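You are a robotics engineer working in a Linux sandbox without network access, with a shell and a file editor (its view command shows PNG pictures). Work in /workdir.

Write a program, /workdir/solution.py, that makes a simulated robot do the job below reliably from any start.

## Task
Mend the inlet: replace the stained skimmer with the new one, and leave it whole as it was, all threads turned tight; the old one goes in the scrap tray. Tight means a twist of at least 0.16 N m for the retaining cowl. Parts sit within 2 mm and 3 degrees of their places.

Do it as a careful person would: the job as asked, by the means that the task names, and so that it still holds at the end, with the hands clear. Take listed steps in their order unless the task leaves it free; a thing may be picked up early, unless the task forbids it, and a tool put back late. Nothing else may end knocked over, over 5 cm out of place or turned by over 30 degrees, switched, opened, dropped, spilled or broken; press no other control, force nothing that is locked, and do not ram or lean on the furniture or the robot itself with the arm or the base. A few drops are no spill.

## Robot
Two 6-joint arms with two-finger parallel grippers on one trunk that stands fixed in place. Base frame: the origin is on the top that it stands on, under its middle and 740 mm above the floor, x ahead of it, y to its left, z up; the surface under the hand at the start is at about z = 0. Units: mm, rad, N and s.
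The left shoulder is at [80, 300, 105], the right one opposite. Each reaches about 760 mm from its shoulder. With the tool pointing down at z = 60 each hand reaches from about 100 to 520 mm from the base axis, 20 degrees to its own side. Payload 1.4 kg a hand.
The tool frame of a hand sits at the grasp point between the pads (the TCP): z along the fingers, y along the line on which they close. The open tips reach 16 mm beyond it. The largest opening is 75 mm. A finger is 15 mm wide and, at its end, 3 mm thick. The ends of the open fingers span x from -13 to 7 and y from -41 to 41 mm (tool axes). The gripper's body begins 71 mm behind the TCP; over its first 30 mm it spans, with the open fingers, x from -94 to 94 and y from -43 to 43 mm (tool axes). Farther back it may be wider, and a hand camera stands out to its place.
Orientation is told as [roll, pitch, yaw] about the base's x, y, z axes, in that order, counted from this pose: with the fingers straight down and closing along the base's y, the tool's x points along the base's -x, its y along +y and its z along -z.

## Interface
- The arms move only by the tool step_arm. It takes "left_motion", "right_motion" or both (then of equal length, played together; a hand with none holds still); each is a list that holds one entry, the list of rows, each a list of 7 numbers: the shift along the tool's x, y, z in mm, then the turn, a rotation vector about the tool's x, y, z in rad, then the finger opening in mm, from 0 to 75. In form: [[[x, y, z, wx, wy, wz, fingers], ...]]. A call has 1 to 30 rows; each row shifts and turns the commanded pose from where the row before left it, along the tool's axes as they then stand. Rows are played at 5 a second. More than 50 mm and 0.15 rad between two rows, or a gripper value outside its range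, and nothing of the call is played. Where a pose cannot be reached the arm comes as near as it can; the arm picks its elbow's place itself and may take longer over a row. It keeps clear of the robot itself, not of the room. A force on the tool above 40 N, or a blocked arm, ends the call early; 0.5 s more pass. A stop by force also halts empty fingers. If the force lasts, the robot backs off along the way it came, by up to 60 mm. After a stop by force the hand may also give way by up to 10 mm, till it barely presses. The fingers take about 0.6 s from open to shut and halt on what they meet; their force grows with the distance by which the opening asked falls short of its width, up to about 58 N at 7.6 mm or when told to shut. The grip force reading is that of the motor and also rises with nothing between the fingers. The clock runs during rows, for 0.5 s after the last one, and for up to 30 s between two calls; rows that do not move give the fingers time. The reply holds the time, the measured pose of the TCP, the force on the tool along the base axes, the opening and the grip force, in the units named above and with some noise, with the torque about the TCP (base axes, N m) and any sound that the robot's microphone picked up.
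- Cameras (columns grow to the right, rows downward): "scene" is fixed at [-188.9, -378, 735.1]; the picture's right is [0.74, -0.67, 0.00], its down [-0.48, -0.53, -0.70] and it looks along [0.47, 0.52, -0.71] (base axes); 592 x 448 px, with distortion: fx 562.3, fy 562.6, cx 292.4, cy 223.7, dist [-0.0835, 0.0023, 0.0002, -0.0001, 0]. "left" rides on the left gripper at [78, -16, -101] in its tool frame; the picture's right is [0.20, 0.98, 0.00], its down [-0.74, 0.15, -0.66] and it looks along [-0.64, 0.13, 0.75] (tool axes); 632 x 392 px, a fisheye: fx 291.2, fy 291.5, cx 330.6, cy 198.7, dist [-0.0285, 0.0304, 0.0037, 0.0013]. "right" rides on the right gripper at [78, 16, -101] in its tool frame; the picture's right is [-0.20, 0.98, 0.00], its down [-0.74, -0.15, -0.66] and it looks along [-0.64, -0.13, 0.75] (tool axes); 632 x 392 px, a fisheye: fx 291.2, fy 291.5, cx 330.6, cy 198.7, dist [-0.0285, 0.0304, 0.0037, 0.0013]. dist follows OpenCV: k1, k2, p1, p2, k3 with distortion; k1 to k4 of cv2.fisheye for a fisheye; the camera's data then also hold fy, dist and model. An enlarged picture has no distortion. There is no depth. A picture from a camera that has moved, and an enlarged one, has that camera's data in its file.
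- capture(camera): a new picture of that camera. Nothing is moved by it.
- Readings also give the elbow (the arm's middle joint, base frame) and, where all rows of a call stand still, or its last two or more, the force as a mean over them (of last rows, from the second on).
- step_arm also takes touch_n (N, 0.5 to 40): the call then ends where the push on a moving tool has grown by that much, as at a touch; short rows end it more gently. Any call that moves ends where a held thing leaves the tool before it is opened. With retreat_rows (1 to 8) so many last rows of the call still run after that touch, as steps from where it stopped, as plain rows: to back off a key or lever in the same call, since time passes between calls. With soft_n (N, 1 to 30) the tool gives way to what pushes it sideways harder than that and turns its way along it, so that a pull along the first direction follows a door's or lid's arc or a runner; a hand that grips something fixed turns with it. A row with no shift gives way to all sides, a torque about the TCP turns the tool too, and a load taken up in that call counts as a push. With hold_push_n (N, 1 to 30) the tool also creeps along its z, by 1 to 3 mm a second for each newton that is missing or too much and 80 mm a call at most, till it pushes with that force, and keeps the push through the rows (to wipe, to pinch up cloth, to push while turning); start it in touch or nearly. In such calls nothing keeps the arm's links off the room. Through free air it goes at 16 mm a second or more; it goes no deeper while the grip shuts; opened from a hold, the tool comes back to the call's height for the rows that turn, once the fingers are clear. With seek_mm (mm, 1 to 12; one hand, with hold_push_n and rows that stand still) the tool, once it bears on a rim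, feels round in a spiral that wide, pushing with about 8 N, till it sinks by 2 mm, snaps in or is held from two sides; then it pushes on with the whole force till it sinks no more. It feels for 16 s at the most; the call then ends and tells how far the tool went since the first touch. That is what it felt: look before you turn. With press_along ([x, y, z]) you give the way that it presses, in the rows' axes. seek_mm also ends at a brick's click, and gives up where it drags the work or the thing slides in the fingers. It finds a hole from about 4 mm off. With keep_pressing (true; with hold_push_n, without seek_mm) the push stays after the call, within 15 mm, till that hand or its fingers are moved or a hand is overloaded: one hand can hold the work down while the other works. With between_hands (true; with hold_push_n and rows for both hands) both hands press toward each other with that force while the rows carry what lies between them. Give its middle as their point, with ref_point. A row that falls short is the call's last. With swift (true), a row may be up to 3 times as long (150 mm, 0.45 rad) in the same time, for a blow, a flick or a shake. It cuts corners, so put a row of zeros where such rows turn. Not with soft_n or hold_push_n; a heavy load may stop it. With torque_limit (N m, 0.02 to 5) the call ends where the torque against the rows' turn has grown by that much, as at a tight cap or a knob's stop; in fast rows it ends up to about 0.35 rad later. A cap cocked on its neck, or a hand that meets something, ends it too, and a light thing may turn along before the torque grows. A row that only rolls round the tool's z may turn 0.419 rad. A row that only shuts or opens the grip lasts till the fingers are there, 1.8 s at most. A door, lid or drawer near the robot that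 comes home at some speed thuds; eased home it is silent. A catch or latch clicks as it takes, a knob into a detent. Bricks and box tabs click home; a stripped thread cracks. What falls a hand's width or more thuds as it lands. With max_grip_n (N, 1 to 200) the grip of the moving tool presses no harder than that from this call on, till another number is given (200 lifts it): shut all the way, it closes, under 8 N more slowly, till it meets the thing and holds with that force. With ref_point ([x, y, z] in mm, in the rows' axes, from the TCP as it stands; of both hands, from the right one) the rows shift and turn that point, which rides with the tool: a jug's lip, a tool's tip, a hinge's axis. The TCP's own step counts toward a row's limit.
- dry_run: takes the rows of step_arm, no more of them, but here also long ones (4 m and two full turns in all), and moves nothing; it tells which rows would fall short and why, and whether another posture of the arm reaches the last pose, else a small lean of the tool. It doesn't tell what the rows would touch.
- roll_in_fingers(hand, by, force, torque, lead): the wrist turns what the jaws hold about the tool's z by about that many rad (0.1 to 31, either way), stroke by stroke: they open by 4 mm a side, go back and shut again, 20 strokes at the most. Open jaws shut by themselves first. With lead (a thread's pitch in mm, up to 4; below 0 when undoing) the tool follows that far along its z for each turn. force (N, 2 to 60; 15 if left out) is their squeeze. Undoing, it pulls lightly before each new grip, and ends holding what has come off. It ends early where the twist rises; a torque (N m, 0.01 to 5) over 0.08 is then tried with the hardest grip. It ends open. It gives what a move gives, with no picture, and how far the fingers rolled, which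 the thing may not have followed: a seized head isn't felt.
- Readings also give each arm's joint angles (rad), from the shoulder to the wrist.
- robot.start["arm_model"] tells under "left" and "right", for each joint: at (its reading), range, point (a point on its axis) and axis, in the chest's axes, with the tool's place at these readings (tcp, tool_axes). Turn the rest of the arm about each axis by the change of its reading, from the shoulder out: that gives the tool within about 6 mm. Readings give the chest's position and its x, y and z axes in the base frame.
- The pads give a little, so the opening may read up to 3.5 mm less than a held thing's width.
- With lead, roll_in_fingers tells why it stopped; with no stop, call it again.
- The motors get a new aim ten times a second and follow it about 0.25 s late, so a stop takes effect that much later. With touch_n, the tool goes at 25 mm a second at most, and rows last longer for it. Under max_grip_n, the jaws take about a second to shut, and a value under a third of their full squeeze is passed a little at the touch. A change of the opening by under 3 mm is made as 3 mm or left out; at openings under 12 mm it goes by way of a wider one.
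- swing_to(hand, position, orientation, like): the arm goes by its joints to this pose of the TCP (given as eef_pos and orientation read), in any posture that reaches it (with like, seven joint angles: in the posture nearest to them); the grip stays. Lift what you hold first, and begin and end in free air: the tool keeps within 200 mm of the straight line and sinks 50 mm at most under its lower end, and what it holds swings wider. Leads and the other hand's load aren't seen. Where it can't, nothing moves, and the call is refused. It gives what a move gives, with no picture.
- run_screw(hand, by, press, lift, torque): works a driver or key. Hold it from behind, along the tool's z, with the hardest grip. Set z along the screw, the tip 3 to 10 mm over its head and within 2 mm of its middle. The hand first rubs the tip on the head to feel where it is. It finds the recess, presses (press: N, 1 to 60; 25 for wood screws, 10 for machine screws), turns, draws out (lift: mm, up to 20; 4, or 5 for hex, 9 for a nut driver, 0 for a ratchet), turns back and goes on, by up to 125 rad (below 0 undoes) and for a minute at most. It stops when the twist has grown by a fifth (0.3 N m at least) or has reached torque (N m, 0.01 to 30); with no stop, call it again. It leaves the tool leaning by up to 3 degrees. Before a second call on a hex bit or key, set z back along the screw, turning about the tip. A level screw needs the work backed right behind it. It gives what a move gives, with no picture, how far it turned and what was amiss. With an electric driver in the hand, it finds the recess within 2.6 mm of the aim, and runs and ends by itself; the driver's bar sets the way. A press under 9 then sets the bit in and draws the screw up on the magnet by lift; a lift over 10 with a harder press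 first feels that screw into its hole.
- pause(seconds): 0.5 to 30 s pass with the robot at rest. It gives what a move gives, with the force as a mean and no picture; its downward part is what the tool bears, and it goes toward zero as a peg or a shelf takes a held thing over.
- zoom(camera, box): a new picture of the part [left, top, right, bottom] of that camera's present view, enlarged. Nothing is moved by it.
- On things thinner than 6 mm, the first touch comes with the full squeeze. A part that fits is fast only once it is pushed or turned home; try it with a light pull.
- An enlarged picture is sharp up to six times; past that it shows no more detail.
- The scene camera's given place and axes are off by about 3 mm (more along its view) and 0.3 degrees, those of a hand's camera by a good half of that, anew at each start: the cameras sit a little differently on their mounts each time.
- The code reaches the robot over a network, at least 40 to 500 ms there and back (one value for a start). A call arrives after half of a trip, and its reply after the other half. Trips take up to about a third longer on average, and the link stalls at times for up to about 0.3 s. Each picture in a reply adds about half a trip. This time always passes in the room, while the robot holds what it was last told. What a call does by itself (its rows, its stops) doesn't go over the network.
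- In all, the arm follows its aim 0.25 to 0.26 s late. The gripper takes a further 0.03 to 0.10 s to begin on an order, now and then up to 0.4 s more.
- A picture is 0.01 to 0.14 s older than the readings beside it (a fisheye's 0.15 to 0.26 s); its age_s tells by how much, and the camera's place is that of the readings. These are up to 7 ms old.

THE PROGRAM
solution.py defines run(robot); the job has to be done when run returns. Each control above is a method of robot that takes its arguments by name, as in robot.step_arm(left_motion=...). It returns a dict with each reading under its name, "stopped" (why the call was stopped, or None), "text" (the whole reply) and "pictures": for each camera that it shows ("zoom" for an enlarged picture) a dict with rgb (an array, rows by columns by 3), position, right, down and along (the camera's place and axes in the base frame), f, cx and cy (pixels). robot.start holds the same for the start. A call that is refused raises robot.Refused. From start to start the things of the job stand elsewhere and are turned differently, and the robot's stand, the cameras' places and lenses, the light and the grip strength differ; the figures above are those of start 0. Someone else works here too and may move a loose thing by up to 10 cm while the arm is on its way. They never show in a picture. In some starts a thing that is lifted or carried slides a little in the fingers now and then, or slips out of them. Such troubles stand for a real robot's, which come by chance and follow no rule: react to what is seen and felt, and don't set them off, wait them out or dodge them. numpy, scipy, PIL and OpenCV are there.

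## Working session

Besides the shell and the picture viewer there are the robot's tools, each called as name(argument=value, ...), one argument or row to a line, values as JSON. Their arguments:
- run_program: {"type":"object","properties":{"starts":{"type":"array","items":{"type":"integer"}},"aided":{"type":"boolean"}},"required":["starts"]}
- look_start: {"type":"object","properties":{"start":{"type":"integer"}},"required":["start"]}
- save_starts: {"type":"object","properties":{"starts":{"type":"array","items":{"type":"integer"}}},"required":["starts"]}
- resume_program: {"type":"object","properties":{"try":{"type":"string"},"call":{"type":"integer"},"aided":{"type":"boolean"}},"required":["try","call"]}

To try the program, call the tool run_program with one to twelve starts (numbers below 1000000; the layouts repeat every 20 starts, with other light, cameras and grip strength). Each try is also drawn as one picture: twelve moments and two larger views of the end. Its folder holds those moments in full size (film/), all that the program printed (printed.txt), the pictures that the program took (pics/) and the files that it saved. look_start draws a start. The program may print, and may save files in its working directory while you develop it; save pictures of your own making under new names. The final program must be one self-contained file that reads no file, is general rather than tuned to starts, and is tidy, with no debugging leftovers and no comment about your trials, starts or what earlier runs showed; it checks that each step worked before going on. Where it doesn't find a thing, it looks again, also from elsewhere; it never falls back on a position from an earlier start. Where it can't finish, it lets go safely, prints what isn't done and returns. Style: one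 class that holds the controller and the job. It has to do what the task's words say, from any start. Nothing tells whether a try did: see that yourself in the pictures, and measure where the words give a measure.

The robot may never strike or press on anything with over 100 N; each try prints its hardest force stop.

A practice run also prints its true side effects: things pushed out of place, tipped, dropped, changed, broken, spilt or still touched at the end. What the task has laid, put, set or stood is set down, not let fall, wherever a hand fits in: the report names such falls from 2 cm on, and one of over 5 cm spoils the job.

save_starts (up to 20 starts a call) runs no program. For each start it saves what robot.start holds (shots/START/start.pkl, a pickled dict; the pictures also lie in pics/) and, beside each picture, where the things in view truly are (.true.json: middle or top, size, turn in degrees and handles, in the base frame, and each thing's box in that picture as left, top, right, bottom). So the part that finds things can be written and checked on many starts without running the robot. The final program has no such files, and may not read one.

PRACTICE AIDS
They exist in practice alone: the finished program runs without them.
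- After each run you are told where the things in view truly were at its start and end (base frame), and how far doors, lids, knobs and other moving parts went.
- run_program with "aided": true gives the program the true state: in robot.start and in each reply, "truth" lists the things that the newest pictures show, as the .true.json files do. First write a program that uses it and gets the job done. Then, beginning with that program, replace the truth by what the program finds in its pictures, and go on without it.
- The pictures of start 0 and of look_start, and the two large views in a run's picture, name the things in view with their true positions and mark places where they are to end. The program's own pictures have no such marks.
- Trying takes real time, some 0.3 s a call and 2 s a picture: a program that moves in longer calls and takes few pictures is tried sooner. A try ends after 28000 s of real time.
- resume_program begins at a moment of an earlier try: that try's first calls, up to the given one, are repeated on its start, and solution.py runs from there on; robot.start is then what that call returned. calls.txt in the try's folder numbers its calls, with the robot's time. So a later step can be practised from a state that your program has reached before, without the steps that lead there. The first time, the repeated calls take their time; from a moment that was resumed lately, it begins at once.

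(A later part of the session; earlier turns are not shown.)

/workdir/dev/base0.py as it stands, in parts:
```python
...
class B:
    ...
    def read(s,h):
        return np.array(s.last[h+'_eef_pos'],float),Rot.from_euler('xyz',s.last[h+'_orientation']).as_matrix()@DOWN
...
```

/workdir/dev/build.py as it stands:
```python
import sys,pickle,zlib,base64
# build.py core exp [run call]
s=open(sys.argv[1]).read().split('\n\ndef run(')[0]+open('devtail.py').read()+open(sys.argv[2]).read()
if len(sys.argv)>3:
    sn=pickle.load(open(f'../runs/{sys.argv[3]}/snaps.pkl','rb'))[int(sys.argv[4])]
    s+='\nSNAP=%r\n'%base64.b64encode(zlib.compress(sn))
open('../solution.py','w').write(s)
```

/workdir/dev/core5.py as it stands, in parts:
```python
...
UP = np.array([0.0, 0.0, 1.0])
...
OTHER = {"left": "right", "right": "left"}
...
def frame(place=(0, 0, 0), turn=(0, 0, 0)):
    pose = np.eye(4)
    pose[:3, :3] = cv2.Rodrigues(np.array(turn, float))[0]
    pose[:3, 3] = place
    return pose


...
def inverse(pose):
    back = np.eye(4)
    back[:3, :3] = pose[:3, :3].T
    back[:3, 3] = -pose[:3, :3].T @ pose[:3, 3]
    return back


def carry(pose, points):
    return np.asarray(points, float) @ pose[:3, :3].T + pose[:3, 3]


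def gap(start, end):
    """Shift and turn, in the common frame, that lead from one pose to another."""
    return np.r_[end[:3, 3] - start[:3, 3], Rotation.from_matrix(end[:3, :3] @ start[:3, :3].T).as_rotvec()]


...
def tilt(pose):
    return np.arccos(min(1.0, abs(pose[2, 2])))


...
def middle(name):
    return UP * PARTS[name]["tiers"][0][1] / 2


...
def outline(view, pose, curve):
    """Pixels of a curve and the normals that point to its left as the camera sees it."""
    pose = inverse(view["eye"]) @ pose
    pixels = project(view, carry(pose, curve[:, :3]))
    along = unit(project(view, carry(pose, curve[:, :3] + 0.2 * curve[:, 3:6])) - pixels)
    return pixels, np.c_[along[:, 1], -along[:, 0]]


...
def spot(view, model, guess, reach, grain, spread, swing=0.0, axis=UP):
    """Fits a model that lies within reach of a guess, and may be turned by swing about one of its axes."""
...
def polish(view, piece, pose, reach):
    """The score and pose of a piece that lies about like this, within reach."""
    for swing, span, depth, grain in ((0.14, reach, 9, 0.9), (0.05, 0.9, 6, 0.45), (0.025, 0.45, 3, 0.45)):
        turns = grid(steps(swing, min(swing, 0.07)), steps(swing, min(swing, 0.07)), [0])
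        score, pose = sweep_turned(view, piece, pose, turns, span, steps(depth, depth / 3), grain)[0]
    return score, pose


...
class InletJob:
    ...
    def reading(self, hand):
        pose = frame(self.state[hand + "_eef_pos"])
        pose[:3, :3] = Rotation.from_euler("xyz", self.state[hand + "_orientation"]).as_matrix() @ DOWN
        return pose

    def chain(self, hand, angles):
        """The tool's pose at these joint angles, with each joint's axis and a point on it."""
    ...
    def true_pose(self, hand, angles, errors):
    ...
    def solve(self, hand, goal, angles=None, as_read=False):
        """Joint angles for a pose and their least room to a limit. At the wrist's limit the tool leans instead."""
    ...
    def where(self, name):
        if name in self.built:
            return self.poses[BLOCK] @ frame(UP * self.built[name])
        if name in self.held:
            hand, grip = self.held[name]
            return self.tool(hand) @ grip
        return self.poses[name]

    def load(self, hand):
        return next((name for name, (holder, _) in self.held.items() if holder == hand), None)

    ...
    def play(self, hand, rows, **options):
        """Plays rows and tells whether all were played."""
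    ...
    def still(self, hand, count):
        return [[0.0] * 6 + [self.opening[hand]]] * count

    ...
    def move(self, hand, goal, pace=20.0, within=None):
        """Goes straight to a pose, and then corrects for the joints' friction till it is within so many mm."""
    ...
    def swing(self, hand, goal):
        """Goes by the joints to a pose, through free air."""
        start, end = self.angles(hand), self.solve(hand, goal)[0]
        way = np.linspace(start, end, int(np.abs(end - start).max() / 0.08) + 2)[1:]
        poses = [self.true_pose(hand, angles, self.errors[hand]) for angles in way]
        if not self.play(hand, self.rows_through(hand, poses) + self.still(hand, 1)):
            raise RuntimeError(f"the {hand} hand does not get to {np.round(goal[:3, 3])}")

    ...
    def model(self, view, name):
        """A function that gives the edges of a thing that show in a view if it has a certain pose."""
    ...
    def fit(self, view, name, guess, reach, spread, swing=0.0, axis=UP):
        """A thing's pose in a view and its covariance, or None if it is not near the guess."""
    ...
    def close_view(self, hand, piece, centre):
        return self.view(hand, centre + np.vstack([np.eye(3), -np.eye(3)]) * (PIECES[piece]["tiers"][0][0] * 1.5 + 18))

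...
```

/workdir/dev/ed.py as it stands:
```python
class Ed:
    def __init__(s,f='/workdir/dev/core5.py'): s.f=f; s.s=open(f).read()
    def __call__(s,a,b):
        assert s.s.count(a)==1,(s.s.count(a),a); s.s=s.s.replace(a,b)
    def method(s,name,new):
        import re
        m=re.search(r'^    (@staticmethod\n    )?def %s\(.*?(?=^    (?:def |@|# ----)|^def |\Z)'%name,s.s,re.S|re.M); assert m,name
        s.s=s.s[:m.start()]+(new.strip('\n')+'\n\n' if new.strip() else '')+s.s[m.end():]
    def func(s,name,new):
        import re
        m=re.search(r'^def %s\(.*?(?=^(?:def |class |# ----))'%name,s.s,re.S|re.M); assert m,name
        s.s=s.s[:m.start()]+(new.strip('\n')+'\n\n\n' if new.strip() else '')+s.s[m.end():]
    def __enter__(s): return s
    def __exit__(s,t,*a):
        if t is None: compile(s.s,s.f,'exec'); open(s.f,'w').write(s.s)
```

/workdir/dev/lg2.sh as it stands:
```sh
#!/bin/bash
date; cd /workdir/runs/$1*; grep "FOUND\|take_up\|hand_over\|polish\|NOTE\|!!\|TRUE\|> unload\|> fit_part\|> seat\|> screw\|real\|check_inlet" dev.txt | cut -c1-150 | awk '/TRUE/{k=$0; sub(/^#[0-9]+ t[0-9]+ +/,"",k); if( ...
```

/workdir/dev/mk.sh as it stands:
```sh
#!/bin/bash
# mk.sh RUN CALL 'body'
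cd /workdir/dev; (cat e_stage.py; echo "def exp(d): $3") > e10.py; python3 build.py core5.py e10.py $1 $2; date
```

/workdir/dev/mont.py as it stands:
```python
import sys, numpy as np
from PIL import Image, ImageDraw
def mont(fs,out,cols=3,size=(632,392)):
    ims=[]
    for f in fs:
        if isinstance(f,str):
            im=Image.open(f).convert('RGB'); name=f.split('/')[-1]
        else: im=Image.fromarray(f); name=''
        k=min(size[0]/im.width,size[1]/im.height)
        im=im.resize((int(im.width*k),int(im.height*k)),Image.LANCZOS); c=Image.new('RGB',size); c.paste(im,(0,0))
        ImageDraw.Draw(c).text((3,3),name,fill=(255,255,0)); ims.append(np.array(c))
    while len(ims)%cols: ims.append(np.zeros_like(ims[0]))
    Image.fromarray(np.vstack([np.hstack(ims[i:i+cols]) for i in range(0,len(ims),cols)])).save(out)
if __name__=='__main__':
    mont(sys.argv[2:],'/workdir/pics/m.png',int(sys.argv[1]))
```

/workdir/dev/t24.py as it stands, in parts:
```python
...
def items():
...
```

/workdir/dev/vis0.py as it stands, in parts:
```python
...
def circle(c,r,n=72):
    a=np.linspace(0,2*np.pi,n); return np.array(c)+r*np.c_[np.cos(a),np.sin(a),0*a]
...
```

```bash
cd /workdir/dev; ./lg2.sh 048; grep -n "Trying\|!!" ../runs/048*/dev.txt | cut -c1-170 | head -12; sed -n 1,60p ../runs/048*/dev.txt | cut -c1-180
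```

```text
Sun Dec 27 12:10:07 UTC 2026
#270 t415    TRUE new skimmer [290.0, -10.0, 55.0] tilt 0
#270 t415    TRUE white spacer ring [232.0, 8.0, 34.0] tilt 139
#270 t415    TRUE sampling cone [208.0, 3.0, 22.0] tilt 137
#270 t415    TRUE beige insulator ring [205.0, 3.0, 19.0] tilt 137
#270 t415    TRUE gas cone [169.0, 8.0, 19.0] tilt 161
#270 t415    TRUE retaining cowl [186.0, 6.0, 27.0] tilt 90
#270 t415    TRUE stained skimmer [331.0, -200.0, 15.0] tilt 0
#278 t427   FOUND retaining reta [185.0, 7.0, 29.0] t85 az-4 loose
#278 t427 > take_up retaining cowl left [180.   8.  39.] yaw -4 slant -26
#283 t438 > unload retaining cowl
#301 t488   FOUND retaining reta [149.0, 92.0, 27.0] t90 az61 loose
#301 t488    TRUE white spacer ring [243.0, 12.0, 39.0] tilt 180
#301 t488    TRUE sampling cone [139.0, 68.0, 22.0] tilt 131
#301 t488    TRUE beige insulator ring [140.0, 72.0, 19.0] tilt 131
#301 t488    TRUE gas cone [157.0, 99.0, 16.0] tilt 129
#301 t488    TRUE retaining cowl [154.0, 91.0, 27.0] tilt 90
#301 t488 > take_up retaining cowl left [152.  99.  35.] yaw 61 slant 43
#306 t502 > unload retaining cowl
#319 t547   FOUND retaining reta [149.0, -69.0, 29.0] t0 az0 loose
#319 t547    TRUE sampling cone [120.0, 26.0, 11.0] tilt 0
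#319 t547    TRUE beige insulator ring [113.0, 14.0, 16.0] tilt 34
#319 t547    TRUE gas cone [73.0, 53.0, 15.0] tilt 0
#319 t547    TRUE retaining cowl [153.0, -70.0, 29.0] tilt 0
#319 t547 > check_inlet
#325 t564 < check_inlet False
#372 t622   FOUND spacer ri spac [238.0, 13.0, 39.0] t180 az-110 loose
#375 t622   FOUND sampling  samp [115.0, 26.0, 7.0] t0 az0 loose
#403 t702 > take_up spacer ring left [238.  13.  50.] yaw -170 slant 0
#407 t734 > hand_over spacer ring
#414 t762   polish 0.25 spac [296.0, 5.0, 202.0] t100 az-87 d [ -4.3   4.6 -11.5] tilt 11.0
#414 t762    TRUE white spacer ring [298.0, -7.0, 197.0] tilt 91
#418 t780 !! hand_over RuntimeError('the right hand cannot reach [296. -33. 197.]')
#418 t780 !! recover RuntimeError('the right hand cannot reach [296. -33. 197.]')
#418 t780 > unload spacer ring
#457 t880   FOUND gas cone  gas  [67.0, 55.0, 5.0] t0 az0 loose
#457 t880    TRUE white spacer ring [193.0, 29.0, 7.0] tilt 180
#464 t912   FOUND spacer ri spac [188.0, 30.0, 7.0] t178 az-134 loose
#475 t927 > take_up spacer ring left [188.  30.  18.] yaw -164 slant 0
#480 t954 > hand_over spacer ring
#486 t980   polish 0.27 spac [297.0, 4.0, 200.0] t99 az-93 d [ -2.3   7.2 -10.3] tilt 8.9
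#486 t980    TRUE white spacer ring [299.0, -10.0, 195.0] tilt 91
#489 t984   polish 0.06 spac [303.0, 8.0, 209.0] t93 az-95 d [-8.6  4.2 -6. ] tilt 5.5
#489 t984 !! hand_over RuntimeError('the right hand cannot reach [294. -48. 192.]')
#489 t984 !! recover RuntimeError('the right hand cannot reach [294. -48. 192.]')
#489 t984 > unload spacer ring
#497 t1022 !! hover RuntimeError('the right hand cannot reach [295. -48. 192.]')
#497 t1022 !! seek RuntimeError('the right hand cannot reach [295. -48. 192.]')
#497 t1022 !! recover RuntimeError('the right hand cannot reach [295. -48. 192.]')
#497 t1022 !! hover RuntimeError('the right hand cannot reach [295. -48. 192.]')
#497 t1022 !! seek RuntimeError('the right hand cannot reach [295. -48. 192.]')
#497 t1022 !! recover RuntimeError('the right hand cannot reach [295. -48. 192.]')
#497 t1022 !! hover RuntimeError('the right hand cannot reach [295. -48. 192.]')
#497 t1022 !! seek RuntimeError('the right hand cannot reach [295. -48. 192.]')
#497 t1022 !! recover RuntimeError('the right hand cannot reach [295. -48. 192.]')
#497 t1022 !! hover RuntimeError('the right hand cannot reach [295. -48. 192.]')
#497 t1022 !! seek RuntimeError('the right hand cannot reach [295. -48. 192.]')
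#497 t1022 !! recover RuntimeError('the right hand cannot reach [295. -48. 192.]')
#497 t1022 !! hover RuntimeError('the right hand cannot reach [295. -48. 192.]')
#497 t1022 !! seek RuntimeError('the right hand cannot reach [295. -48. 192.]')
#497 t1022 !! recover RuntimeError('the right hand cannot reach [295. -48. 192.]')
#497 t1022    TRUE white spacer ring [192.0, 36.0, 7.0] tilt 180
#499 t1029 real 1308 cpu 369
269:#418 t780 !! hand_over RuntimeError('the right hand cannot reach [296. -33. 197.]')
270:#418 t780 !! recover RuntimeError('the right hand cannot reach [296. -33. 197.]')
384:#489 t984 !! hand_over RuntimeError('the right hand cannot reach [294. -48. 192.]')
385:#489 t984 !! recover RuntimeError('the right hand cannot reach [294. -48. 192.]')
399:#497 t1022 !! hover RuntimeError('the right hand cannot reach [295. -48. 192.]')
400:#497 t1022 !! seek RuntimeError('the right hand cannot reach [295. -48. 192.]')
401:#497 t1022 !! recover RuntimeError('the right hand cannot reach [295. -48. 192.]')
405:#497 t1022 !! hover RuntimeError('the right hand cannot reach [295. -48. 192.]')
406:#497 t1022 !! seek RuntimeError('the right hand cannot reach [295. -48. 192.]')
407:#497 t1022 !! recover RuntimeError('the right hand cannot reach [295. -48. 192.]')
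411:#497 t1022 !! hover RuntimeError('the right hand cannot reach [295. -48. 192.]')
412:#497 t1022 !! seek RuntimeError('the right hand cannot reach [295. -48. 192.]')
#266 t404   . 3 rows touch_n=12.7 l [161.4  15.5  53.2] [ 0.6 -0.3 -0.5] F [1.0, -0.7, -2.3] -0.01 w 52.4 60.2 q1.05
#267 t409   . 18 rows  l [281.9  -9.  137.5] [-0.3 -0.4 -0. ] F [-1.5, 1.0, -1.4] 0.02 w 52.4 59.4 q1.50
#267 t409 > lose retaining cowl
#268 t410   . 4 rows max_grip=200 l [281.2  -8.6 137.9] [-0.5 -0.2 -0.2] F [0.5, -1.2, 0.5] 0.0 w 62.4 0.0 q1.49
#270 t415   . 6 rows  l [280.8  -9.  138.5] [-0.5 -0.4 -0.3] F [-0.2, 0.2, -0.9] 0.03 w 0.0 46.3 q1.50
#270 t415    TRUE new skimmer [290.0, -10.0, 55.0] tilt 0
#270 t415    TRUE white spacer ring [232.0, 8.0, 34.0] tilt 139
#270 t415    TRUE sampling cone [208.0, 3.0, 22.0] tilt 137
#270 t415    TRUE beige insulator ring [205.0, 3.0, 19.0] tilt 137
#270 t415    TRUE gas cone [169.0, 8.0, 19.0] tilt 161
#270 t415    TRUE retaining cowl [186.0, 6.0, 27.0] tilt 90
#270 t415    TRUE stained skimmer [331.0, -200.0, 15.0] tilt 0
#270 t415 > recover
#270 t415 > seek
#270 t415 > hover left [281.96  -9.16 116.2 ] 0.0
#271 t416   . 2 rows  l [281.6  -9.2 135. ] [-0.   0.   5.7] F [-0.6, 0.7, 0.2] 0.0 w 75.0 0.1 q1.49
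#271 t416 < hover True
#272 t416   fit inlet blo ok 0.94/101 [285.9  -8.3   0.2] d [1.8 1.1 0.3] tilt 0.1 yaw -0.1 true [290.0, -10.0] 0.0 0 -90.0
#273 t416   scan retaining 0.46 [[458.0, 48.0, 0.0], [311.0, -164.0, 4.0], [226.0, 7.0, 0.0], [341.0, -179.0, 4.0]]
#273 t416   suspects retaining cowl [[198.0, 14.0, 34.0]]
#274 t416   clues retaining cowl ['0.32 reta [185.0, 9.0, 23.0] t88 az-6']
#274 t416 > hover left [156.72  11.88  21.53] -1.3
#275 t427   . 12 rows  l [164.   11.8 134.7] [ -0.2   0.1 -69.7] F [-0.7, 0.5, -0.9] -0.01 w 75.0 0.1 q1.39
#275 t427 < hover True
#276 t427   fit inlet blo ok 0.96/91 [285.2  -9.5   0.3] d [-0.7 -1.2  0.1] tilt 0.2 yaw -0.1 true [290.0, -10.0] 0.0 0 -90.0
#278 t427   tri reta [185.0, 9.0, 23.0] t88 az-6 | 0.53 reta [186.0, 5.0, 22.0] t83 az-3 -> reta [185.0, 7.0, 25.0] t85 az-4
#278 t427   FOUND retaining reta [185.0, 7.0, 29.0] t85 az-4 loose
#278 t427    TRUE new skimmer [290.0, -10.0, 55.0] tilt 0
#278 t427    TRUE white spacer ring [232.0, 8.0, 34.0] tilt 139
#278 t427    TRUE sampling cone [208.0, 3.0, 22.0] tilt 137
#278 t427    TRUE beige insulator ring [205.0, 3.0, 19.0] tilt 137
#278 t427    TRUE gas cone [169.0, 8.0, 19.0] tilt 161
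#278 t427    TRUE retaining cowl [186.0, 6.0, 27.0] tilt 90
#278 t427    TRUE stained skimmer [331.0, -200.0, 15.0] tilt 0
#278 t427 > take_up retaining cowl left [180.   8.  39.] yaw -4 slant -26
#279 t431   . 11 rows  l [181.3   8.1  90.2] [ -0.1 -26.1  -4.5] F [-0.5, 0.9, -0.8] -0.02 w 70.0 0.1 q0.99
#280 t432   . 2 rows  l [181.3   8.2  80.2] [  0.2 -25.7  -4.6] F [0.8, -0.3, 0.7] -0.01 w 70.0 0.0 q0.96
#281 t434   . 5 rows touch_n=12.7 l [179.6   8.3  54. ] [  0.3 -25.6  -4.3] F [-0.1, 0.0, 0.2] 0.01 w 70.0 0.1 q0.86
#281 t434 > lose retaining cowl
#282 t436   . 6 rows touch_n=12.7 l [179.7   7.2  39.5] [ -0.2 -25.9  -4.2] F [0.9, 0.7, 0.0] 0.0 w 70.0 0.1 q0.79
#283 t438   . 6 rows max_grip=200 l [180.3   7.2  39.2] [  0.  -25.9  -4.3] F [0.9, -0.6, 0.1] -0.06 w 52.4 60.7 q0.79
#283 t438 > unload retaining cowl
#284 t441   . 13 rows touch_n=12.7 l [178.8   8.5  82. ] [  0.2 -25.4  -4.5] F [0.0, 0.1, -2.7] 0.02 w 52.4 59.9 q0.97
#285 t441 > free_places retaining cowl
#286 t460   . 17 rows  l [152.7 100.5  72.2] [   0.3  -41.9 -118.6] F [-0.3, -0.7, -2.8] 0.03 w 52.4 59.8 q0.85
#287 t464   . 28 rows touch_n=5 l [152.5 100.   43.7] [   0.3  -42.2 -118.5] F [-0.5, 0.0, -0.8] -0.02 w 52.4 60.7 q0.72
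#288 t465   . 14 rows touch_n=5 l [152.5 100.2  43.5] [   0.2  -42.3 -118.6] F [-0.5, -0.6, -0.7] 0.0 w 52.4 59.9 q0.72
#289 t467   . 6 rows hold_pus=5 l [151.9  99.5  43.1] [   0.1  -42.4 -118.6] F [0.3, 0.4, 3.4] 0.0 w 52.4 59.6 q0.72
#289 t467 > lose retaining cowl
#290 t469   . 4 rows max_grip=200 l [152.8 100.   42. ] [  -0.1  -42.3 -118.4] F [0.1, 0.4, -0.2] 0.0 w 70.3 0.0 q0.72
#291 t472   . 8 rows touch_n=12.7 l [151.9  99.7  91.8] [   0.1  -42.4 -118.6] F [0.4, 0.4, -0.2] -0.01 w 70.3 0.1 q0.94
#291 t472 > seek
#291 t472 > hover left [161.43 115.38  24.46] 0.0
#292 t476   . 18 rows  l [166.  115.1 135.7] [ 0.2 -0.3 -0.4] F [-0.3, 0.3, 0.2] -0.03 w 75.0 0.1 q1.35
#292 t476 < hover True
#293 t476   fit inlet blo ok 0.88/42 [288.1 -11.9  -3.7] d [ 2.9 -2.5 -4. ] tilt 0.0 yaw 0.2 true [290.0, -10.0] 0.0 0 -90.0
#294 t476   scan retaining 0.44 [[157.0, 103.0, 0.0], [269.0, 315.0, 0.0], [137.0, 72.0, 0.0], [229.0, 15.0, 0.0]]
#294 t476   suspects retaining cowl [[155.0, 102.0, 34.0], [148.0, 95.0, 34.0], [136.0, 73.0, 34.0]]
#295 t476   clues retaining cowl ['0.74 reta [148.0, 92.0, 26.0] t91 az60', '0.74 reta [148.0, 92.0, 26.0] t91 az60', '0.73 reta [148.0, 92.0, 26.0] t91 az60']
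#295 t476 > hover left [134.43  67.38  26.54] -1.3
```

View /workdir/runs/048_start84/film.png

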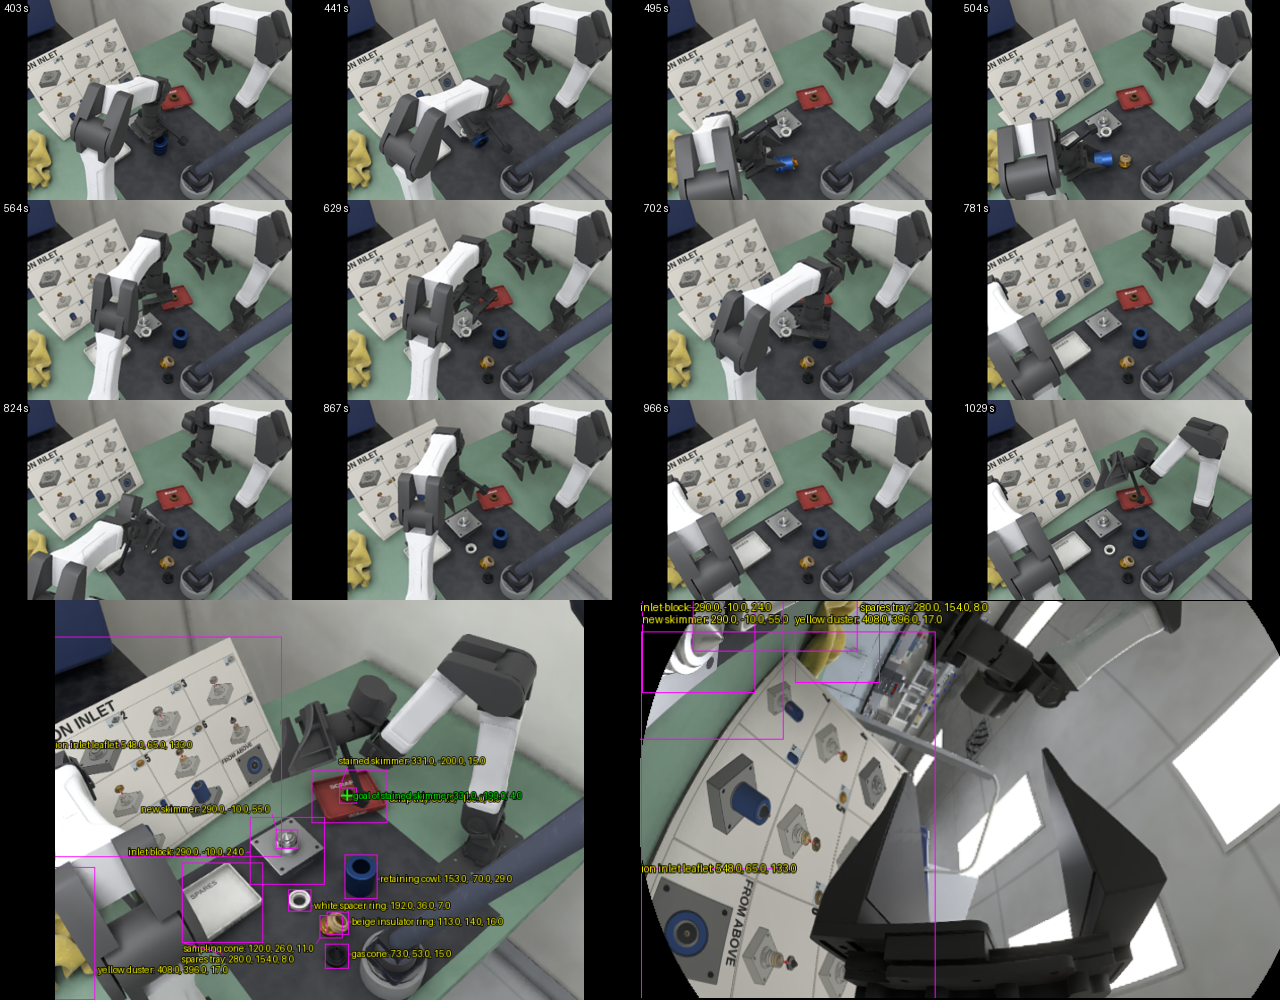

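```bash
cd /workdir/dev; python3 -c "
import mont
f=['../runs/048_start84/s0414.jpg','../runs/048_start84/s0486.jpg','../runs/048_start84/s0489.jpg','../runs/047_start84/s0426.jpg','../runs/047_start84/s0429.jpg','../runs/044_start84/s0305.jpg']
mont.mont(f,'/workdir/pics/m.png',3,(420,420))
"; sed -n '/#407 /,/#418 t780 > unload/p' ../runs/048*/dev.txt | cut -c1-170;  sed -n '/#480 /,/#490 /p' ../runs/048*/dev.txt | cut -c1-170
```

```text
#407 t734   . 6 rows max_grip=200 l [238.3  12.8  49.1] [  -0.4    0.  -170.7] F [-0.6, -2.0, 2.3] -0.01 w 36.7 60.0 q1.03
#407 t734 > hand_over spacer ring
#408 t741   . 3 rows touch_n=12.7 l [238.6  13.2  54. ] [  -0.4   -0.1 -170.7] F [0.9, -0.2, -0.2] -0.02 w 36.7 60.0 q1.05
#409 t742   . 2 rows touch_n=12.7 l [238.1  12.5  55.2] [  -0.4   -0.1 -170.7] F [-0.4, -0.4, -1.0] -0.01 w 36.7 60.2 q1.06
#410 t749   . 30 rows  l [255.4 301.1 130.9] [-0.2 -0.3 -0.4] F [-0.9, -0.3, -0.2] 0.04 w 36.7 59.6 q1.33
#411 t749   . 1 rows  l [255.5 301.1 130.9] [-0.2 -0.3 -0.4] F [-0.4, 0.1, -0.8] 0.0 w 36.7 60.1 q1.33
#411 t749 > swing left
#412 t755   . 27 rows  l [292.3   3.4 198.4] [  88.6  -45.6 -178.8] F [0.5, 0.7, 0.0] 0.0 w 36.7 60.0 q-0.74
#412 t755 > swing right
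#413 t762   . 28 rows  r [290.6 -62.  199.8] [ 90.1 -45.   -0.2] F [-0.3, 0.5, 0.3] -0.03 w 63.8 0.2 q-0.81
#414 t762   polish 0.25 spac [296.0, 5.0, 202.0] t100 az-87 d [ -4.3   4.6 -11.5] tilt 11.0
#414 t762    TRUE new skimmer [290.0, -10.0, 55.0] tilt 0
#414 t762    TRUE white spacer ring [298.0, -7.0, 197.0] tilt 91
#414 t762    TRUE sampling cone [120.0, 26.0, 11.0] tilt 0
#414 t762    TRUE beige insulator ring [113.0, 14.0, 16.0] tilt 34
#414 t762    TRUE gas cone [73.0, 53.0, 15.0] tilt 0
#414 t762    TRUE retaining cowl [153.0, -70.0, 29.0] tilt 0
#414 t762    TRUE stained skimmer [331.0, -200.0, 15.0] tilt 0
#415 t765   . 8 rows touch_n=14.8 r [ 289.6 -112.3  200.5] [ 90.1 -45.1  -0.1] F [0.7, 1.1, -0.9] -0.01 w 63.8 0.1 q-0.82
#415 t765 > swing right
#416 t772   . 28 rows  r [ 254.3 -299.   130. ] [-0.1  0.3 -0.2] F [0.2, 0.5, -0.7] -0.01 w 63.8 0.0 q1.35
#417 t774   . 8 rows touch_n=12.7 l [292.5  52.6 199.9] [  89.   -45.6 -179.2] F [0.3, -0.7, 0.3] 0.01 w 36.7 60.4 q-0.69
#417 t774 > swing left
#418 t780   . 27 rows  l [254.7 300.3 130.7] [ 0.  -0.2 -0.3] F [-0.6, 0.8, -0.3] -0.03 w 36.7 59.9 q1.33
#418 t780 !! hand_over RuntimeError('the right hand cannot reach [296. -33. 197.]')
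#418 t780 !! recover RuntimeError('the right hand cannot reach [296. -33. 197.]')
#418 t780 > recover
#418 t780 > unload spacer ring
#480 t954   . 6 rows max_grip=200 l [187.9  30.4  18. ] [  -0.3   -0.1 -163.6] F [0.3, 0.3, 3.7] 0.0 w 36.1 59.5 q0.89
#480 t954 > hand_over spacer ring
#481 t960   . 3 rows touch_n=12.7 l [187.7  29.8  23.8] [  -0.3   -0.1 -163.6] F [-0.5, -0.1, -0.1] -0.02 w 36.1 59.8 q0.91
#482 t966   . 30 rows  l [256.1 300.3 130.2] [-0.2 -0.1 -0.4] F [-0.6, -0.8, -1.4] 0.0 w 36.1 59.9 q1.33
#483 t967   . 1 rows  l [256.2 300.4 130.2] [-0.2 -0.3 -0.4] F [0.0, -1.0, -0.8] -0.01 w 36.1 59.9 q1.33
#483 t967 > swing left
#484 t973   . 27 rows  l [292.    5.2 198.5] [  87.3  -45.7 -177.2] F [1.1, -1.0, -0.3] 0.03 w 36.1 59.2 q-0.68
#484 t973 > swing right
#485 t980   . 28 rows  r [290.8 -63.1 200.1] [ 90.2 -45.2  -0.4] F [0.5, -0.2, 0.5] -0.02 w 63.8 0.0 q-0.81
#486 t980   polish 0.27 spac [297.0, 4.0, 200.0] t99 az-93 d [ -2.3   7.2 -10.3] tilt 8.9
#486 t980    TRUE new skimmer [290.0, -10.0, 55.0] tilt 0
#486 t980    TRUE white spacer ring [299.0, -10.0, 195.0] tilt 91
#486 t980    TRUE sampling cone [120.0, 26.0, 11.0] tilt 0
#486 t980    TRUE beige insulator ring [113.0, 14.0, 16.0] tilt 34
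#486 t980    TRUE gas cone [73.0, 53.0, 15.0] tilt 0
#486 t980    TRUE retaining cowl [153.0, -70.0, 29.0] tilt 0
#486 t980    TRUE stained skimmer [331.0, -200.0, 15.0] tilt 0
#487 t983   . 11 rows touch_n=14.8 r [294.2 -27.1 195.2] [101.5 -43.7 -10.1] F [-0.4, -0.4, 1.2] 0.0 w 63.8 0.0 q-1.43
#488 t984   . 2 rows touch_n=14.8 r [295.3 -26.6 195.3] [101.7 -43.4 -10.8] F [0.5, -0.8, 0.0] -0.01 w 63.8 0.0 q-1.44
#489 t984   polish 0.06 spac [303.0, 8.0, 209.0] t93 az-95 d [-8.6  4.2 -6. ] tilt 5.5
#489 t984    TRUE new skimmer [290.0, -10.0, 55.0] tilt 0
#489 t984    TRUE white spacer ring [299.0, -10.0, 195.0] tilt 91
#489 t984    TRUE sampling cone [120.0, 26.0, 11.0] tilt 0
#489 t984    TRUE beige insulator ring [113.0, 14.0, 16.0] tilt 34
#489 t984    TRUE gas cone [73.0, 53.0, 15.0] tilt 0
#489 t984    TRUE retaining cowl [153.0, -70.0, 29.0] tilt 0
#489 t984    TRUE stained skimmer [331.0, -200.0, 15.0] tilt 0
#489 t984 !! hand_over RuntimeError('the right hand cannot reach [294. -48. 192.]')
#489 t984 !! recover RuntimeError('the right hand cannot reach [294. -48. 192.]')
#489 t984 > recover
#489 t984 > unload spacer ring
#490 t986   . 4 rows touch_n=12.7 l [291.4   4.6 207.9] [  87.3  -45.7 -177.4] F [0.3, 0.9, -1.1] -0.01 w 36.1 58.9 q-0.63
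```

View /workdir/pics/m.png

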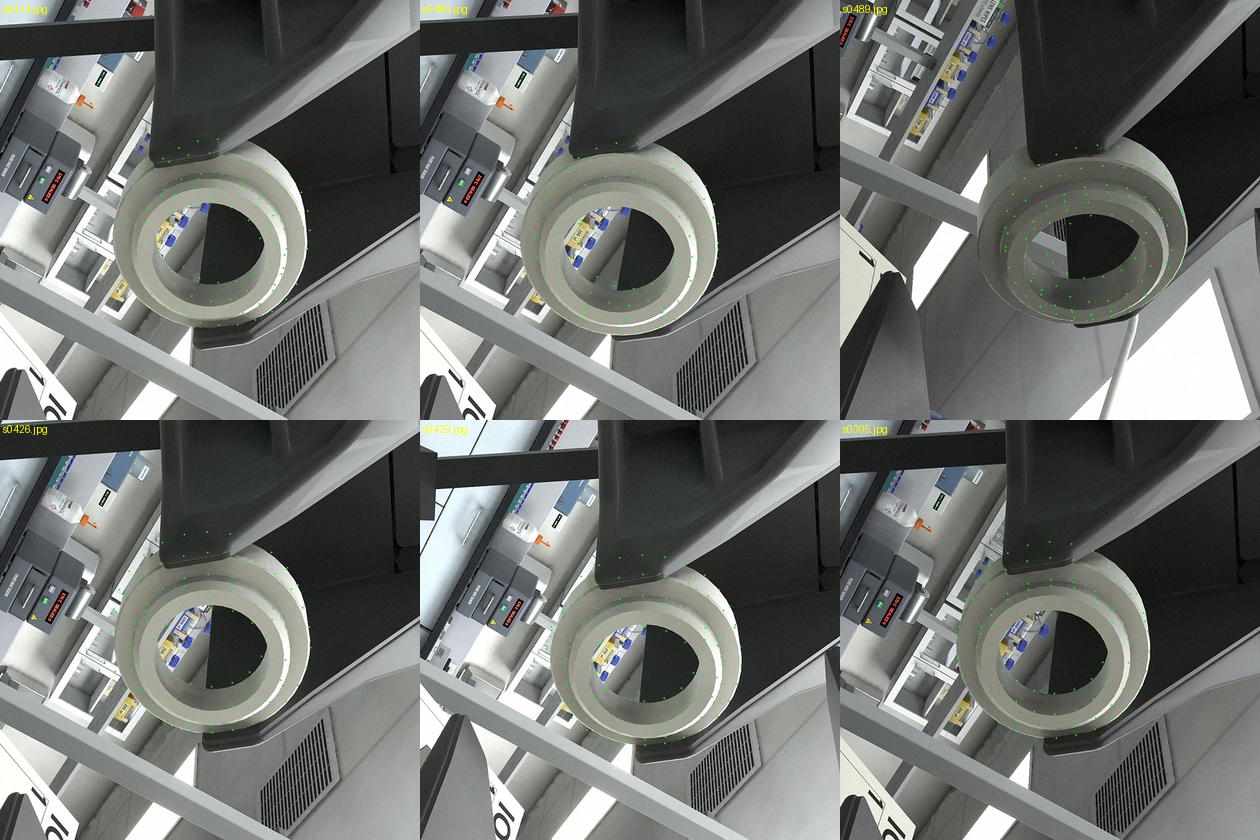

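```bash
cd /workdir/dev; sed -n 80,140p devtail.py | cut -c1-220; ls ../runs/048_start84 | grep -v jpg; grep -H "polish" ../runs/04[0-8]*/dev.txt | cut -c1-140
```

```text
    def scan(s,view,name,*a):
        r=super().scan(view,name,*a); s.say('  scan',short(name),'%.2f'%LAST['sweep'][0][0],[p[:3,3].round().tolist() for p in r]); return r
    def learn(s,h,x):
        r=super().learn(h,x); s.say('  learn %.1f'%r,np.degrees(s.errors[h][:9]).round(1),s.errors[h][15:].round(),s.poses[BLOCK][:2,3]); return r
    def save(s):
        s.snap(); pickle.dump((s.robot.start,s.log),open('log.pkl','wb')); pickle.dump(s.snaps,open('snaps.pkl','wb')); s.say('real %.0f cpu %.0f'%(time.time()-T0,time.process_time()))
def _mind(s,h):
    try: InletJob.mind_load(s,h)
    except RuntimeError as e: s.say('!! SLIP',repr(e)); raise
Dev.mind_load=_mind
def _wrap(n):
    def f(s,*a,**k):
        s.say('>',n,*[x if isinstance(x,str) else np.round(x,2) for x in a if isinstance(x,(str,float)) or getattr(x,'shape',0)==(3,)])
        try: r=getattr(InletJob,n)(s,*a,**k)
        except Exception as e: s.say('!!',n,repr(e)); raise
        if r is not None and not isinstance(r,(np.ndarray,list)): s.say('<',n,r)
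        return r
    setattr(Dev,n,f)
for _n in WRAP if 'WRAP' in globals() else 'find_inlet calibrate straddle raise_off set_down free_places seat fit_part scrap_skimmer cowl_rise unscrew_cowl screw_cowl tighten_cowl turn_cowl let_go survey find_spare space
def run(robot):
    d=Dev(robot)
    try: exp(d)
    finally: d.save()
calls.txt
dev.txt
film
film.png
log.pkl
pics
printed.txt
snaps.pkl
solution.py
../runs/040_start40/dev.txt:#209 t434   polish 0.50 stai [258.0, -4.0, 198.0] t92 az86 d [  3.3  -1.1 -10.5] tilt 4.4
../runs/040_start40/dev.txt:#212 t438   polish 0.52 stai [258.0, -4.0, 199.0] t92 az88 d [-1.6  1.4 -0.1] tilt 2.0
../runs/041_start84/dev.txt:#220 t388   polish 0.46 new  [288.0, -38.0, 204.0] t95 az89 d [-3.4 -3.  -4.7] tilt 5.0
../runs/041_start84/dev.txt:#223 t392   polish 0.50 new  [289.0, -34.0, 202.0] t89 az89 d [1.5 1.1 3.9] tilt 5.7
../runs/044_start84/dev.txt:#305 t534   polish 0.28 spac [291.0, -2.0, 198.0] t90 az-91 d [ 1.2 -2.4 -4.5] tilt 1.3
../runs/044_start84/dev.txt:#308 t538   polish 0.26 spac [290.0, -6.0, 197.0] t88 az-90 d [-1.3 -1.2  3.8] tilt 1.6
../runs/046_start84/dev.txt:#318 t538   polish 0.58 samp [294.0, -35.0, 204.0] t87 az87 d [ 4.8 -0.8 -1.6] tilt 4.2
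../runs/046_start84/dev.txt:#320 t540   polish 0.55 samp [293.0, -36.0, 204.0] t88 az86 d [-0.5 -0.5 -1. ] tilt 1.4
../runs/046_start84/dev.txt:#372 t672   polish 0.53 insu [290.0, 36.0, 203.0] t92 az-91 d [-2.6 -1.2 -2.4] tilt 2.0
../runs/046_start84/dev.txt:#374 t676   polish 0.53 insu [290.0, 35.0, 202.0] t91 az-91 d [0.6 0.3 0.9] tilt 0.3
../runs/047_start84/dev.txt:#426 t812   polish 0.27 spac [288.0, -8.0, 195.0] t87 az-87 d [5.6 0.3 1.4] tilt 4.3
../runs/047_start84/dev.txt:#429 t816   polish 0.27 spac [289.0, -7.0, 195.0] t87 az-88 d [-0.2  0.7 -0.9] tilt 0.5
../runs/047_start84/dev.txt:#572 t1205   polish 0.57 gas  [291.0, -3.0, 197.0] t95 az-87 d [-1.6  2.1 -3.9] tilt 5.7
../runs/047_start84/dev.txt:#575 t1209   polish 0.59 gas  [292.0, -4.0, 198.0] t92 az-87 d [-0.7 -1.2  0.9] tilt 2.6
../runs/048_start84/dev.txt:#414 t762   polish 0.25 spac [296.0, 5.0, 202.0] t100 az-87 d [ -4.3   4.6 -11.5] tilt 11.0
../runs/048_start84/dev.txt:#486 t980   polish 0.27 spac [297.0, 4.0, 200.0] t99 az-93 d [ -2.3   7.2 -10.3] tilt 8.9
../runs/048_start84/dev.txt:#489 t984   polish 0.06 spac [303.0, 8.0, 209.0] t93 az-95 d [-8.6  4.2 -6. ] tilt 5.5
```

```bash
cd /workdir/dev; cat > t_ho.py <<'EOF'
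import pickle,sys,glob,re,numpy as np,cv2
exec(open('core5.py').read())
np.set_printoptions(precision=1,suppress=True,linewidth=200)
import mont
files=[]
for f in sorted(glob.glob('../runs/04[0-8]*/dev.txt')):
    ns=[int(m) for m in re.findall(r'#(\d+) t\d+   polish',open(f).read())]
    if not ns: continue
    R=f[:-7]; snaps=pickle.load(open(R+'snaps.pkl','rb')); start,log=pickle.load(open(R+'log.pkl','rb')); base=min(snaps)
    for n in ns:
        d=InletJob.__new__(InletJob); d.__dict__.update(pickle.loads(snaps[n-1]))
        for p in d.lens.values(): p['rgb']=np.zeros(p['rgb'],np.uint8)
        nm,k,r=log[n-1-base]; assert nm=='zoom'
        r=dict(r,pictures={c:{**p,'rgb':cv2.imdecode(p['rgb'],1)} for c,p in r['pictures'].items()})
        class F:
            def zoom(s,**k): return r
        d.robot=F(); name=list(d.held)[0]; taker=OTHER[d.held[name][0]]; pose=d.where(name)
        v=d.close_view(taker,name,carry(pose,middle(name)))
        sc,pp=polish(v,name,pose,15.)
        q,oe,cov=spot(v,d.model(v,name),pose,14.,0.6,[3,3,4,0.03,0.03,1e-4])
        print(R[8:11],n,name[:5],'polish %.2f'%sc,(inverse(pose)@pp)[:3,3],'%.1f'%np.degrees(tilt(inverse(pose)@pp)),'| spot %.2f/%d'%(oe.mean(),oe.sum()),(inverse(pose)@q)[:3,3],'%.1f'%np.degrees(tilt(inverse(pose)@q)))
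        im=v['rgb'].copy()
        for u in outline(v,q,d.model(v,name)(q))[0]: cv2.circle(im,(int(round(u[0])),int(round(u[1]))),2,(0,255,0),-1)
        files.append('/tmp/h%s_%d.jpg'%(R[8:11],n)); cv2.imwrite(files[-1],im[...,::-1])
mont.mont(files,'/workdir/pics/m.png',6,(250,250))
EOF
OMP_NUM_THREADS=1 python3 t_ho.py
```

```text
040 209 stain polish 0.51 [ -0.   -0.6 -11. ] 4.4 | spot 0.66/114 [ -0.5  -0.9 -11.5] 2.2
040 212 stain polish 0.52 [-1.   0.6 -9.8] 3.7 | spot 0.69/119 [ -1.2   0.4 -10.3] 2.2
041 220 new s polish 0.57 [-1.5 -1.8 -1.1] 1.3 | spot 0.70/123 [-1.8 -2.1 -1.5] 0.3
041 223 new s polish 0.48 [-1.6 -2.6 -0.5] 1.0 | spot 0.66/116 [-1.8 -2.5 -0.6] 0.4
044 305 space polish 0.31 [ 0.6 -1.5 -1.1] 1.2 | spot 0.60/90 [ 1.5 -0.8 -2.3] 1.3
044 308 space polish 0.24 [ 0.8 -1.5 -1.1] 1.7 | spot 0.68/104 [ 1.5 -0.7 -2. ] 1.9
046 318 sampl polish 0.58 [ 3.6 -2.5 -0.7] 4.8 | spot 0.71/124 [ 3.9 -3.  -1.5] 3.1
046 320 sampl polish 0.54 [ 2.9 -3.5 -2.9] 4.3 | spot 0.66/116 [ 3.2 -3.1 -2.4] 3.1
046 372 insul polish 0.52 [-2.  -1.6 -1.2] 1.9 | spot 0.72/110 [-2.  -2.  -1.6] 1.4
046 374 insul polish 0.51 [-1.3 -1.4 -1.2] 1.8 | spot 0.71/109 [-1.4 -1.8 -1.3] 1.3
047 426 space polish 0.25 [3.5 0.7 1.1] 4.7 | spot 0.61/93 [ 1.5  0.8 -1.5] 0.9
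047 429 space polish 0.31 [3.1 0.8 0.2] 3.5 | spot 0.61/93 [ 1.5  1.3 -2. ] 0.8
047 572 gas c polish 0.58 [-0.1 -0.9 -1.7] 4.0 | spot 0.26/33 [ -1.7  -5.1 -13.3] 1.2
047 575 gas c polish 0.59 [-0.7 -3.3 -1.4] 2.6 | spot 0.33/42 [-0.3  0.4  3.2] 0.4
048 414 space polish 0.24 [ -5.    1.6 -11.1] 9.7 | spot 0.61/93 [-0.1  0.2 -2.1] 0.9
048 486 space polish 0.32 [-0.1  2.6 -1.4] 4.9 | spot 0.63/97 [1.7 1.7 1.8] 1.2
048 489 space polish 0.21 [2.3 0.7 4.2] 1.5 | spot 0.69/106 [-0.1  1.8  1.6] 1.7
```

View /workdir/pics/m.png

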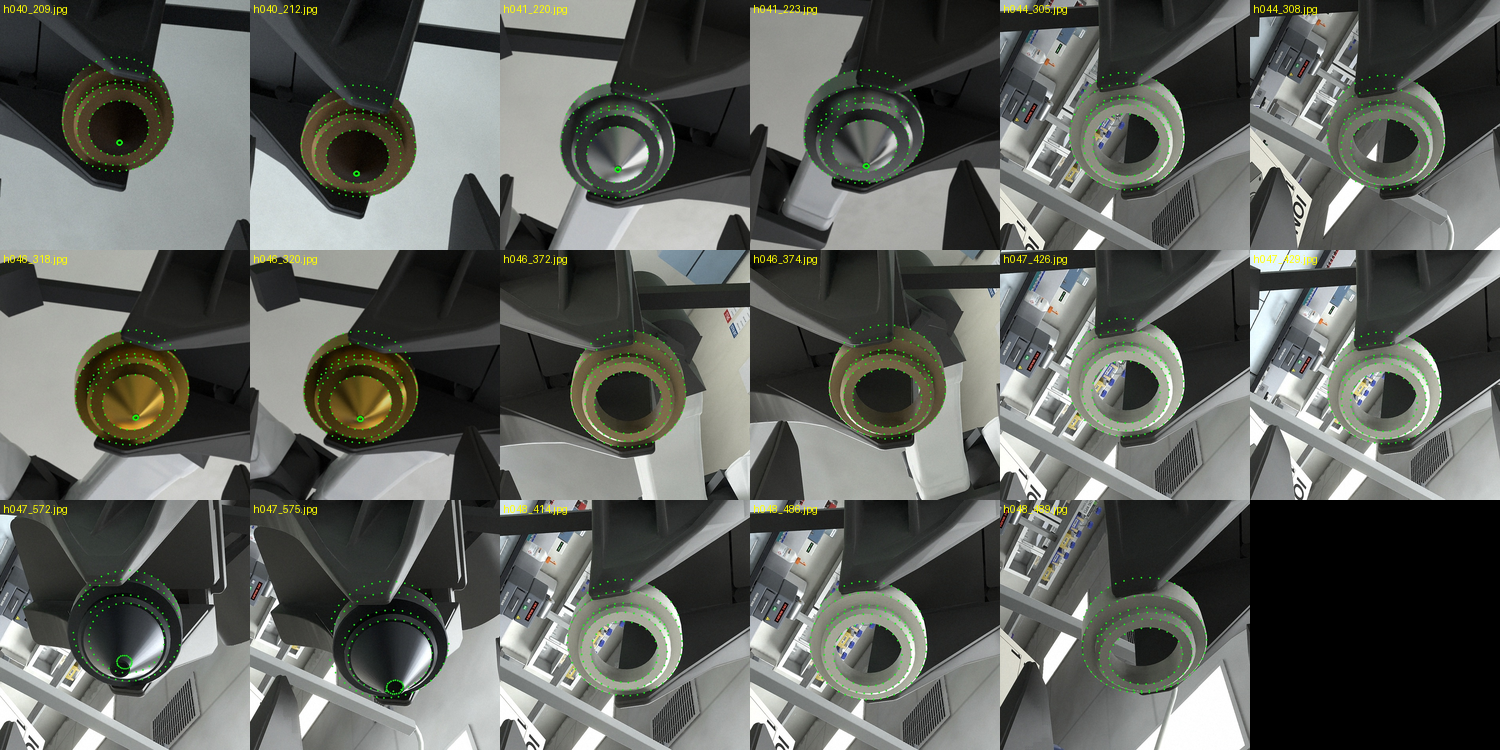

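```bash
cd /workdir/dev; cat > p1.py <<'EOF'
from ed import Ed
with Ed() as rep:
    rep.method('rows_through','''
    def rows_along(self, hand, way):
        """Rows that lead an arm through these sets of joint angles."""
        rows, last = [], self.reading(hand)
        for angles in way:
            pose = self.chain(hand, angles)[0]
            step = gap(np.eye(4), inverse(last) @ pose)
            count = int(max(np.linalg.norm(step[:3]) / 48, np.linalg.norm(step[3:]) / 0.148)) + 1
            rows += [[*map(float, step / count), self.opening[hand]]] * count
            last = pose
        return rows

    def rows_through(self, hand, poses):
        way = [self.angles(hand)]
        for goal in poses:
            angles, room = self.solve(hand, goal, way[-1])
            if room < 0:
                raise RuntimeError(f"the {hand} hand cannot reach {np.round(goal[:3, 3])}")
            way.append(angles)
        return self.rows_along(hand, way[1:])
''')
    rep('''        poses = [self.true_pose(hand, angles, self.errors[hand]) for angles in way]
        if not self.play(hand, self.rows_through(hand, poses) + self.still(hand, 1)):
''','''        if not self.play(hand, self.rows_along(hand, way) + self.still(hand, 1)):
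''')
    rep('''            self.move(hand, tool @ frame(-50 * UP), 8.0)
            self.swing(hand, goal)
''','''            self.play(hand, [[0.0, 0.0, -7.0, 0.0, 0.0, 0.0, self.opening[hand]]] * 7, touch_n=self.touch[hand])
            self.swing(hand, goal)
''')
    rep('''                score, pose = polish(self.close_view(taker, name, carry(pose, middle(name))), name, pose, 15.0)
                if score < 0.25:
''','''                view = self.close_view(taker, name, carry(pose, middle(name)))
                seen, _ = self.fit(view, name, pose, 14.0, [3, 3, 4, 0.03, 0.03, 1e-4])
                score, pose = polish(view, name, pose, 15.0) if seen is None else (1.0, seen)
                if score < 0.3:
''')
EOF
python3 p1.py; ./mk.sh 048_start84 403 'finish(d,[lambda: d.build(NEW,*STACK)])'; sed -n '/#325 /,/#403 t702 > take/p' ../runs/048*/dev.txt | grep "clues\|suspects\|tri\|hover [lr]" | cut -c1-210
```

```text
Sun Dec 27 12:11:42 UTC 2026
#325 t564 > hover left [284.93  -9.46  53.38] 0.0
#340 t571   suspects spacer ring [[240.0, 104.0, 16.0], [239.0, 13.0, 44.0], [260.0, -264.0, 12.0], [365.0, -205.0, 16.0], [309.0, -37.0, 44.0], [284.0, -12.0, 44.0], [309.0, 20.0, 44.0], [286.0, -8.0, 59.0]]
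#342 t571   clues spacer ring ['0.59 spac [239.0, 14.0, 37.0] t179 az61', '0.57 spac [240.0, 15.0, 35.0] t169 az44', '0.55 spac [238.0, 13.0, 40.0] t178 az-129']
#342 t571   suspects sampling cone [[314.0, -191.0, 16.0]]
#343 t571   clues sampling cone []
#343 t571   suspects insulator ring [[365.0, -205.0, 16.0]]
#344 t571   clues insulator ring []
#344 t571   suspects gas cone [[271.0, 80.0, 12.0], [238.0, 15.0, 44.0], [225.0, -14.0, 12.0], [288.0, -9.0, 44.0], [307.0, 76.0, 12.0], [286.0, -8.0, 59.0]]
#350 t571   clues gas cone []
#350 t571 > hover left [238.82  14.18  43.42] -1.3
#370 t622   tri spac [239.0, 14.0, 37.0] t179 az61 | 0.65 spac [238.0, 12.0, 38.0] t179 az-114 -> spac [238.0, 13.0, 39.0] t180 az-110
#371 t622   tri spac [240.0, 15.0, 35.0] t169 az44 | 0.60 spac [239.0, 12.0, 36.0] t176 az-60 -> spac [239.0, 14.0, 39.0] t175 az23
#372 t622   tri spac [238.0, 13.0, 40.0] t178 az-129 | 0.66 spac [238.0, 12.0, 38.0] t178 az-127 -> spac [238.0, 13.0, 40.0] t178 az-128
#372 t622   suspects sampling cone [[322.0, -190.0, 16.0], [119.0, 40.0, 12.0], [110.0, 18.0, 12.0]]
#375 t622   clues sampling cone []
#375 t622   suspects insulator ring [[119.0, 40.0, 12.0], [358.0, -205.0, 16.0], [119.0, 26.0, 12.0]]
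#378 t622   clues insulator ring []
#378 t622   suspects gas cone [[238.0, 13.0, 44.0], [224.0, -38.0, 12.0]]
#380 t622   clues gas cone []
#380 t622 > hover left [194.93  -9.46  53.38] 0.8
#384 t665   suspects insulator ring [[108.0, 17.0, 12.0], [121.0, 28.0, 12.0], [320.0, -197.0, 16.0], [359.0, -206.0, 16.0]]
#388 t665   clues insulator ring ['0.33 insu [108.0, 16.0, 15.0] t33 az-112', '0.32 insu [108.0, 15.0, 17.0] t33 az-117']
#388 t665   suspects gas cone [[157.0, -65.0, 12.0], [231.0, -15.0, 12.0], [236.0, 13.0, 38.0], [285.0, 75.0, 12.0]]
#392 t665   clues gas cone []
#392 t665 > hover left [108.84  19.02   9.31] -2.4
#397 t702   tri insu [108.0, 16.0, 15.0] t33 az-112 | 0.18 insu [109.0, 15.0, 21.0] t42 az-117 -> insu [108.0, 15.0, 18.0] t38 az-115
#398 t702   tri insu [108.0, 15.0, 17.0] t33 az-117 | 0.12 insu [110.0, 18.0, 18.0] t20 az-95 -> None
#398 t702   suspects insulator ring [[324.0, -194.0, 16.0], [123.0, 32.0, 12.0], [358.0, -205.0, 16.0]]
#401 t702   clues insulator ring []
#401 t702   suspects gas cone [[238.0, 13.0, 44.0], [225.0, -35.0, 12.0]]
#403 t702   clues gas cone []
```

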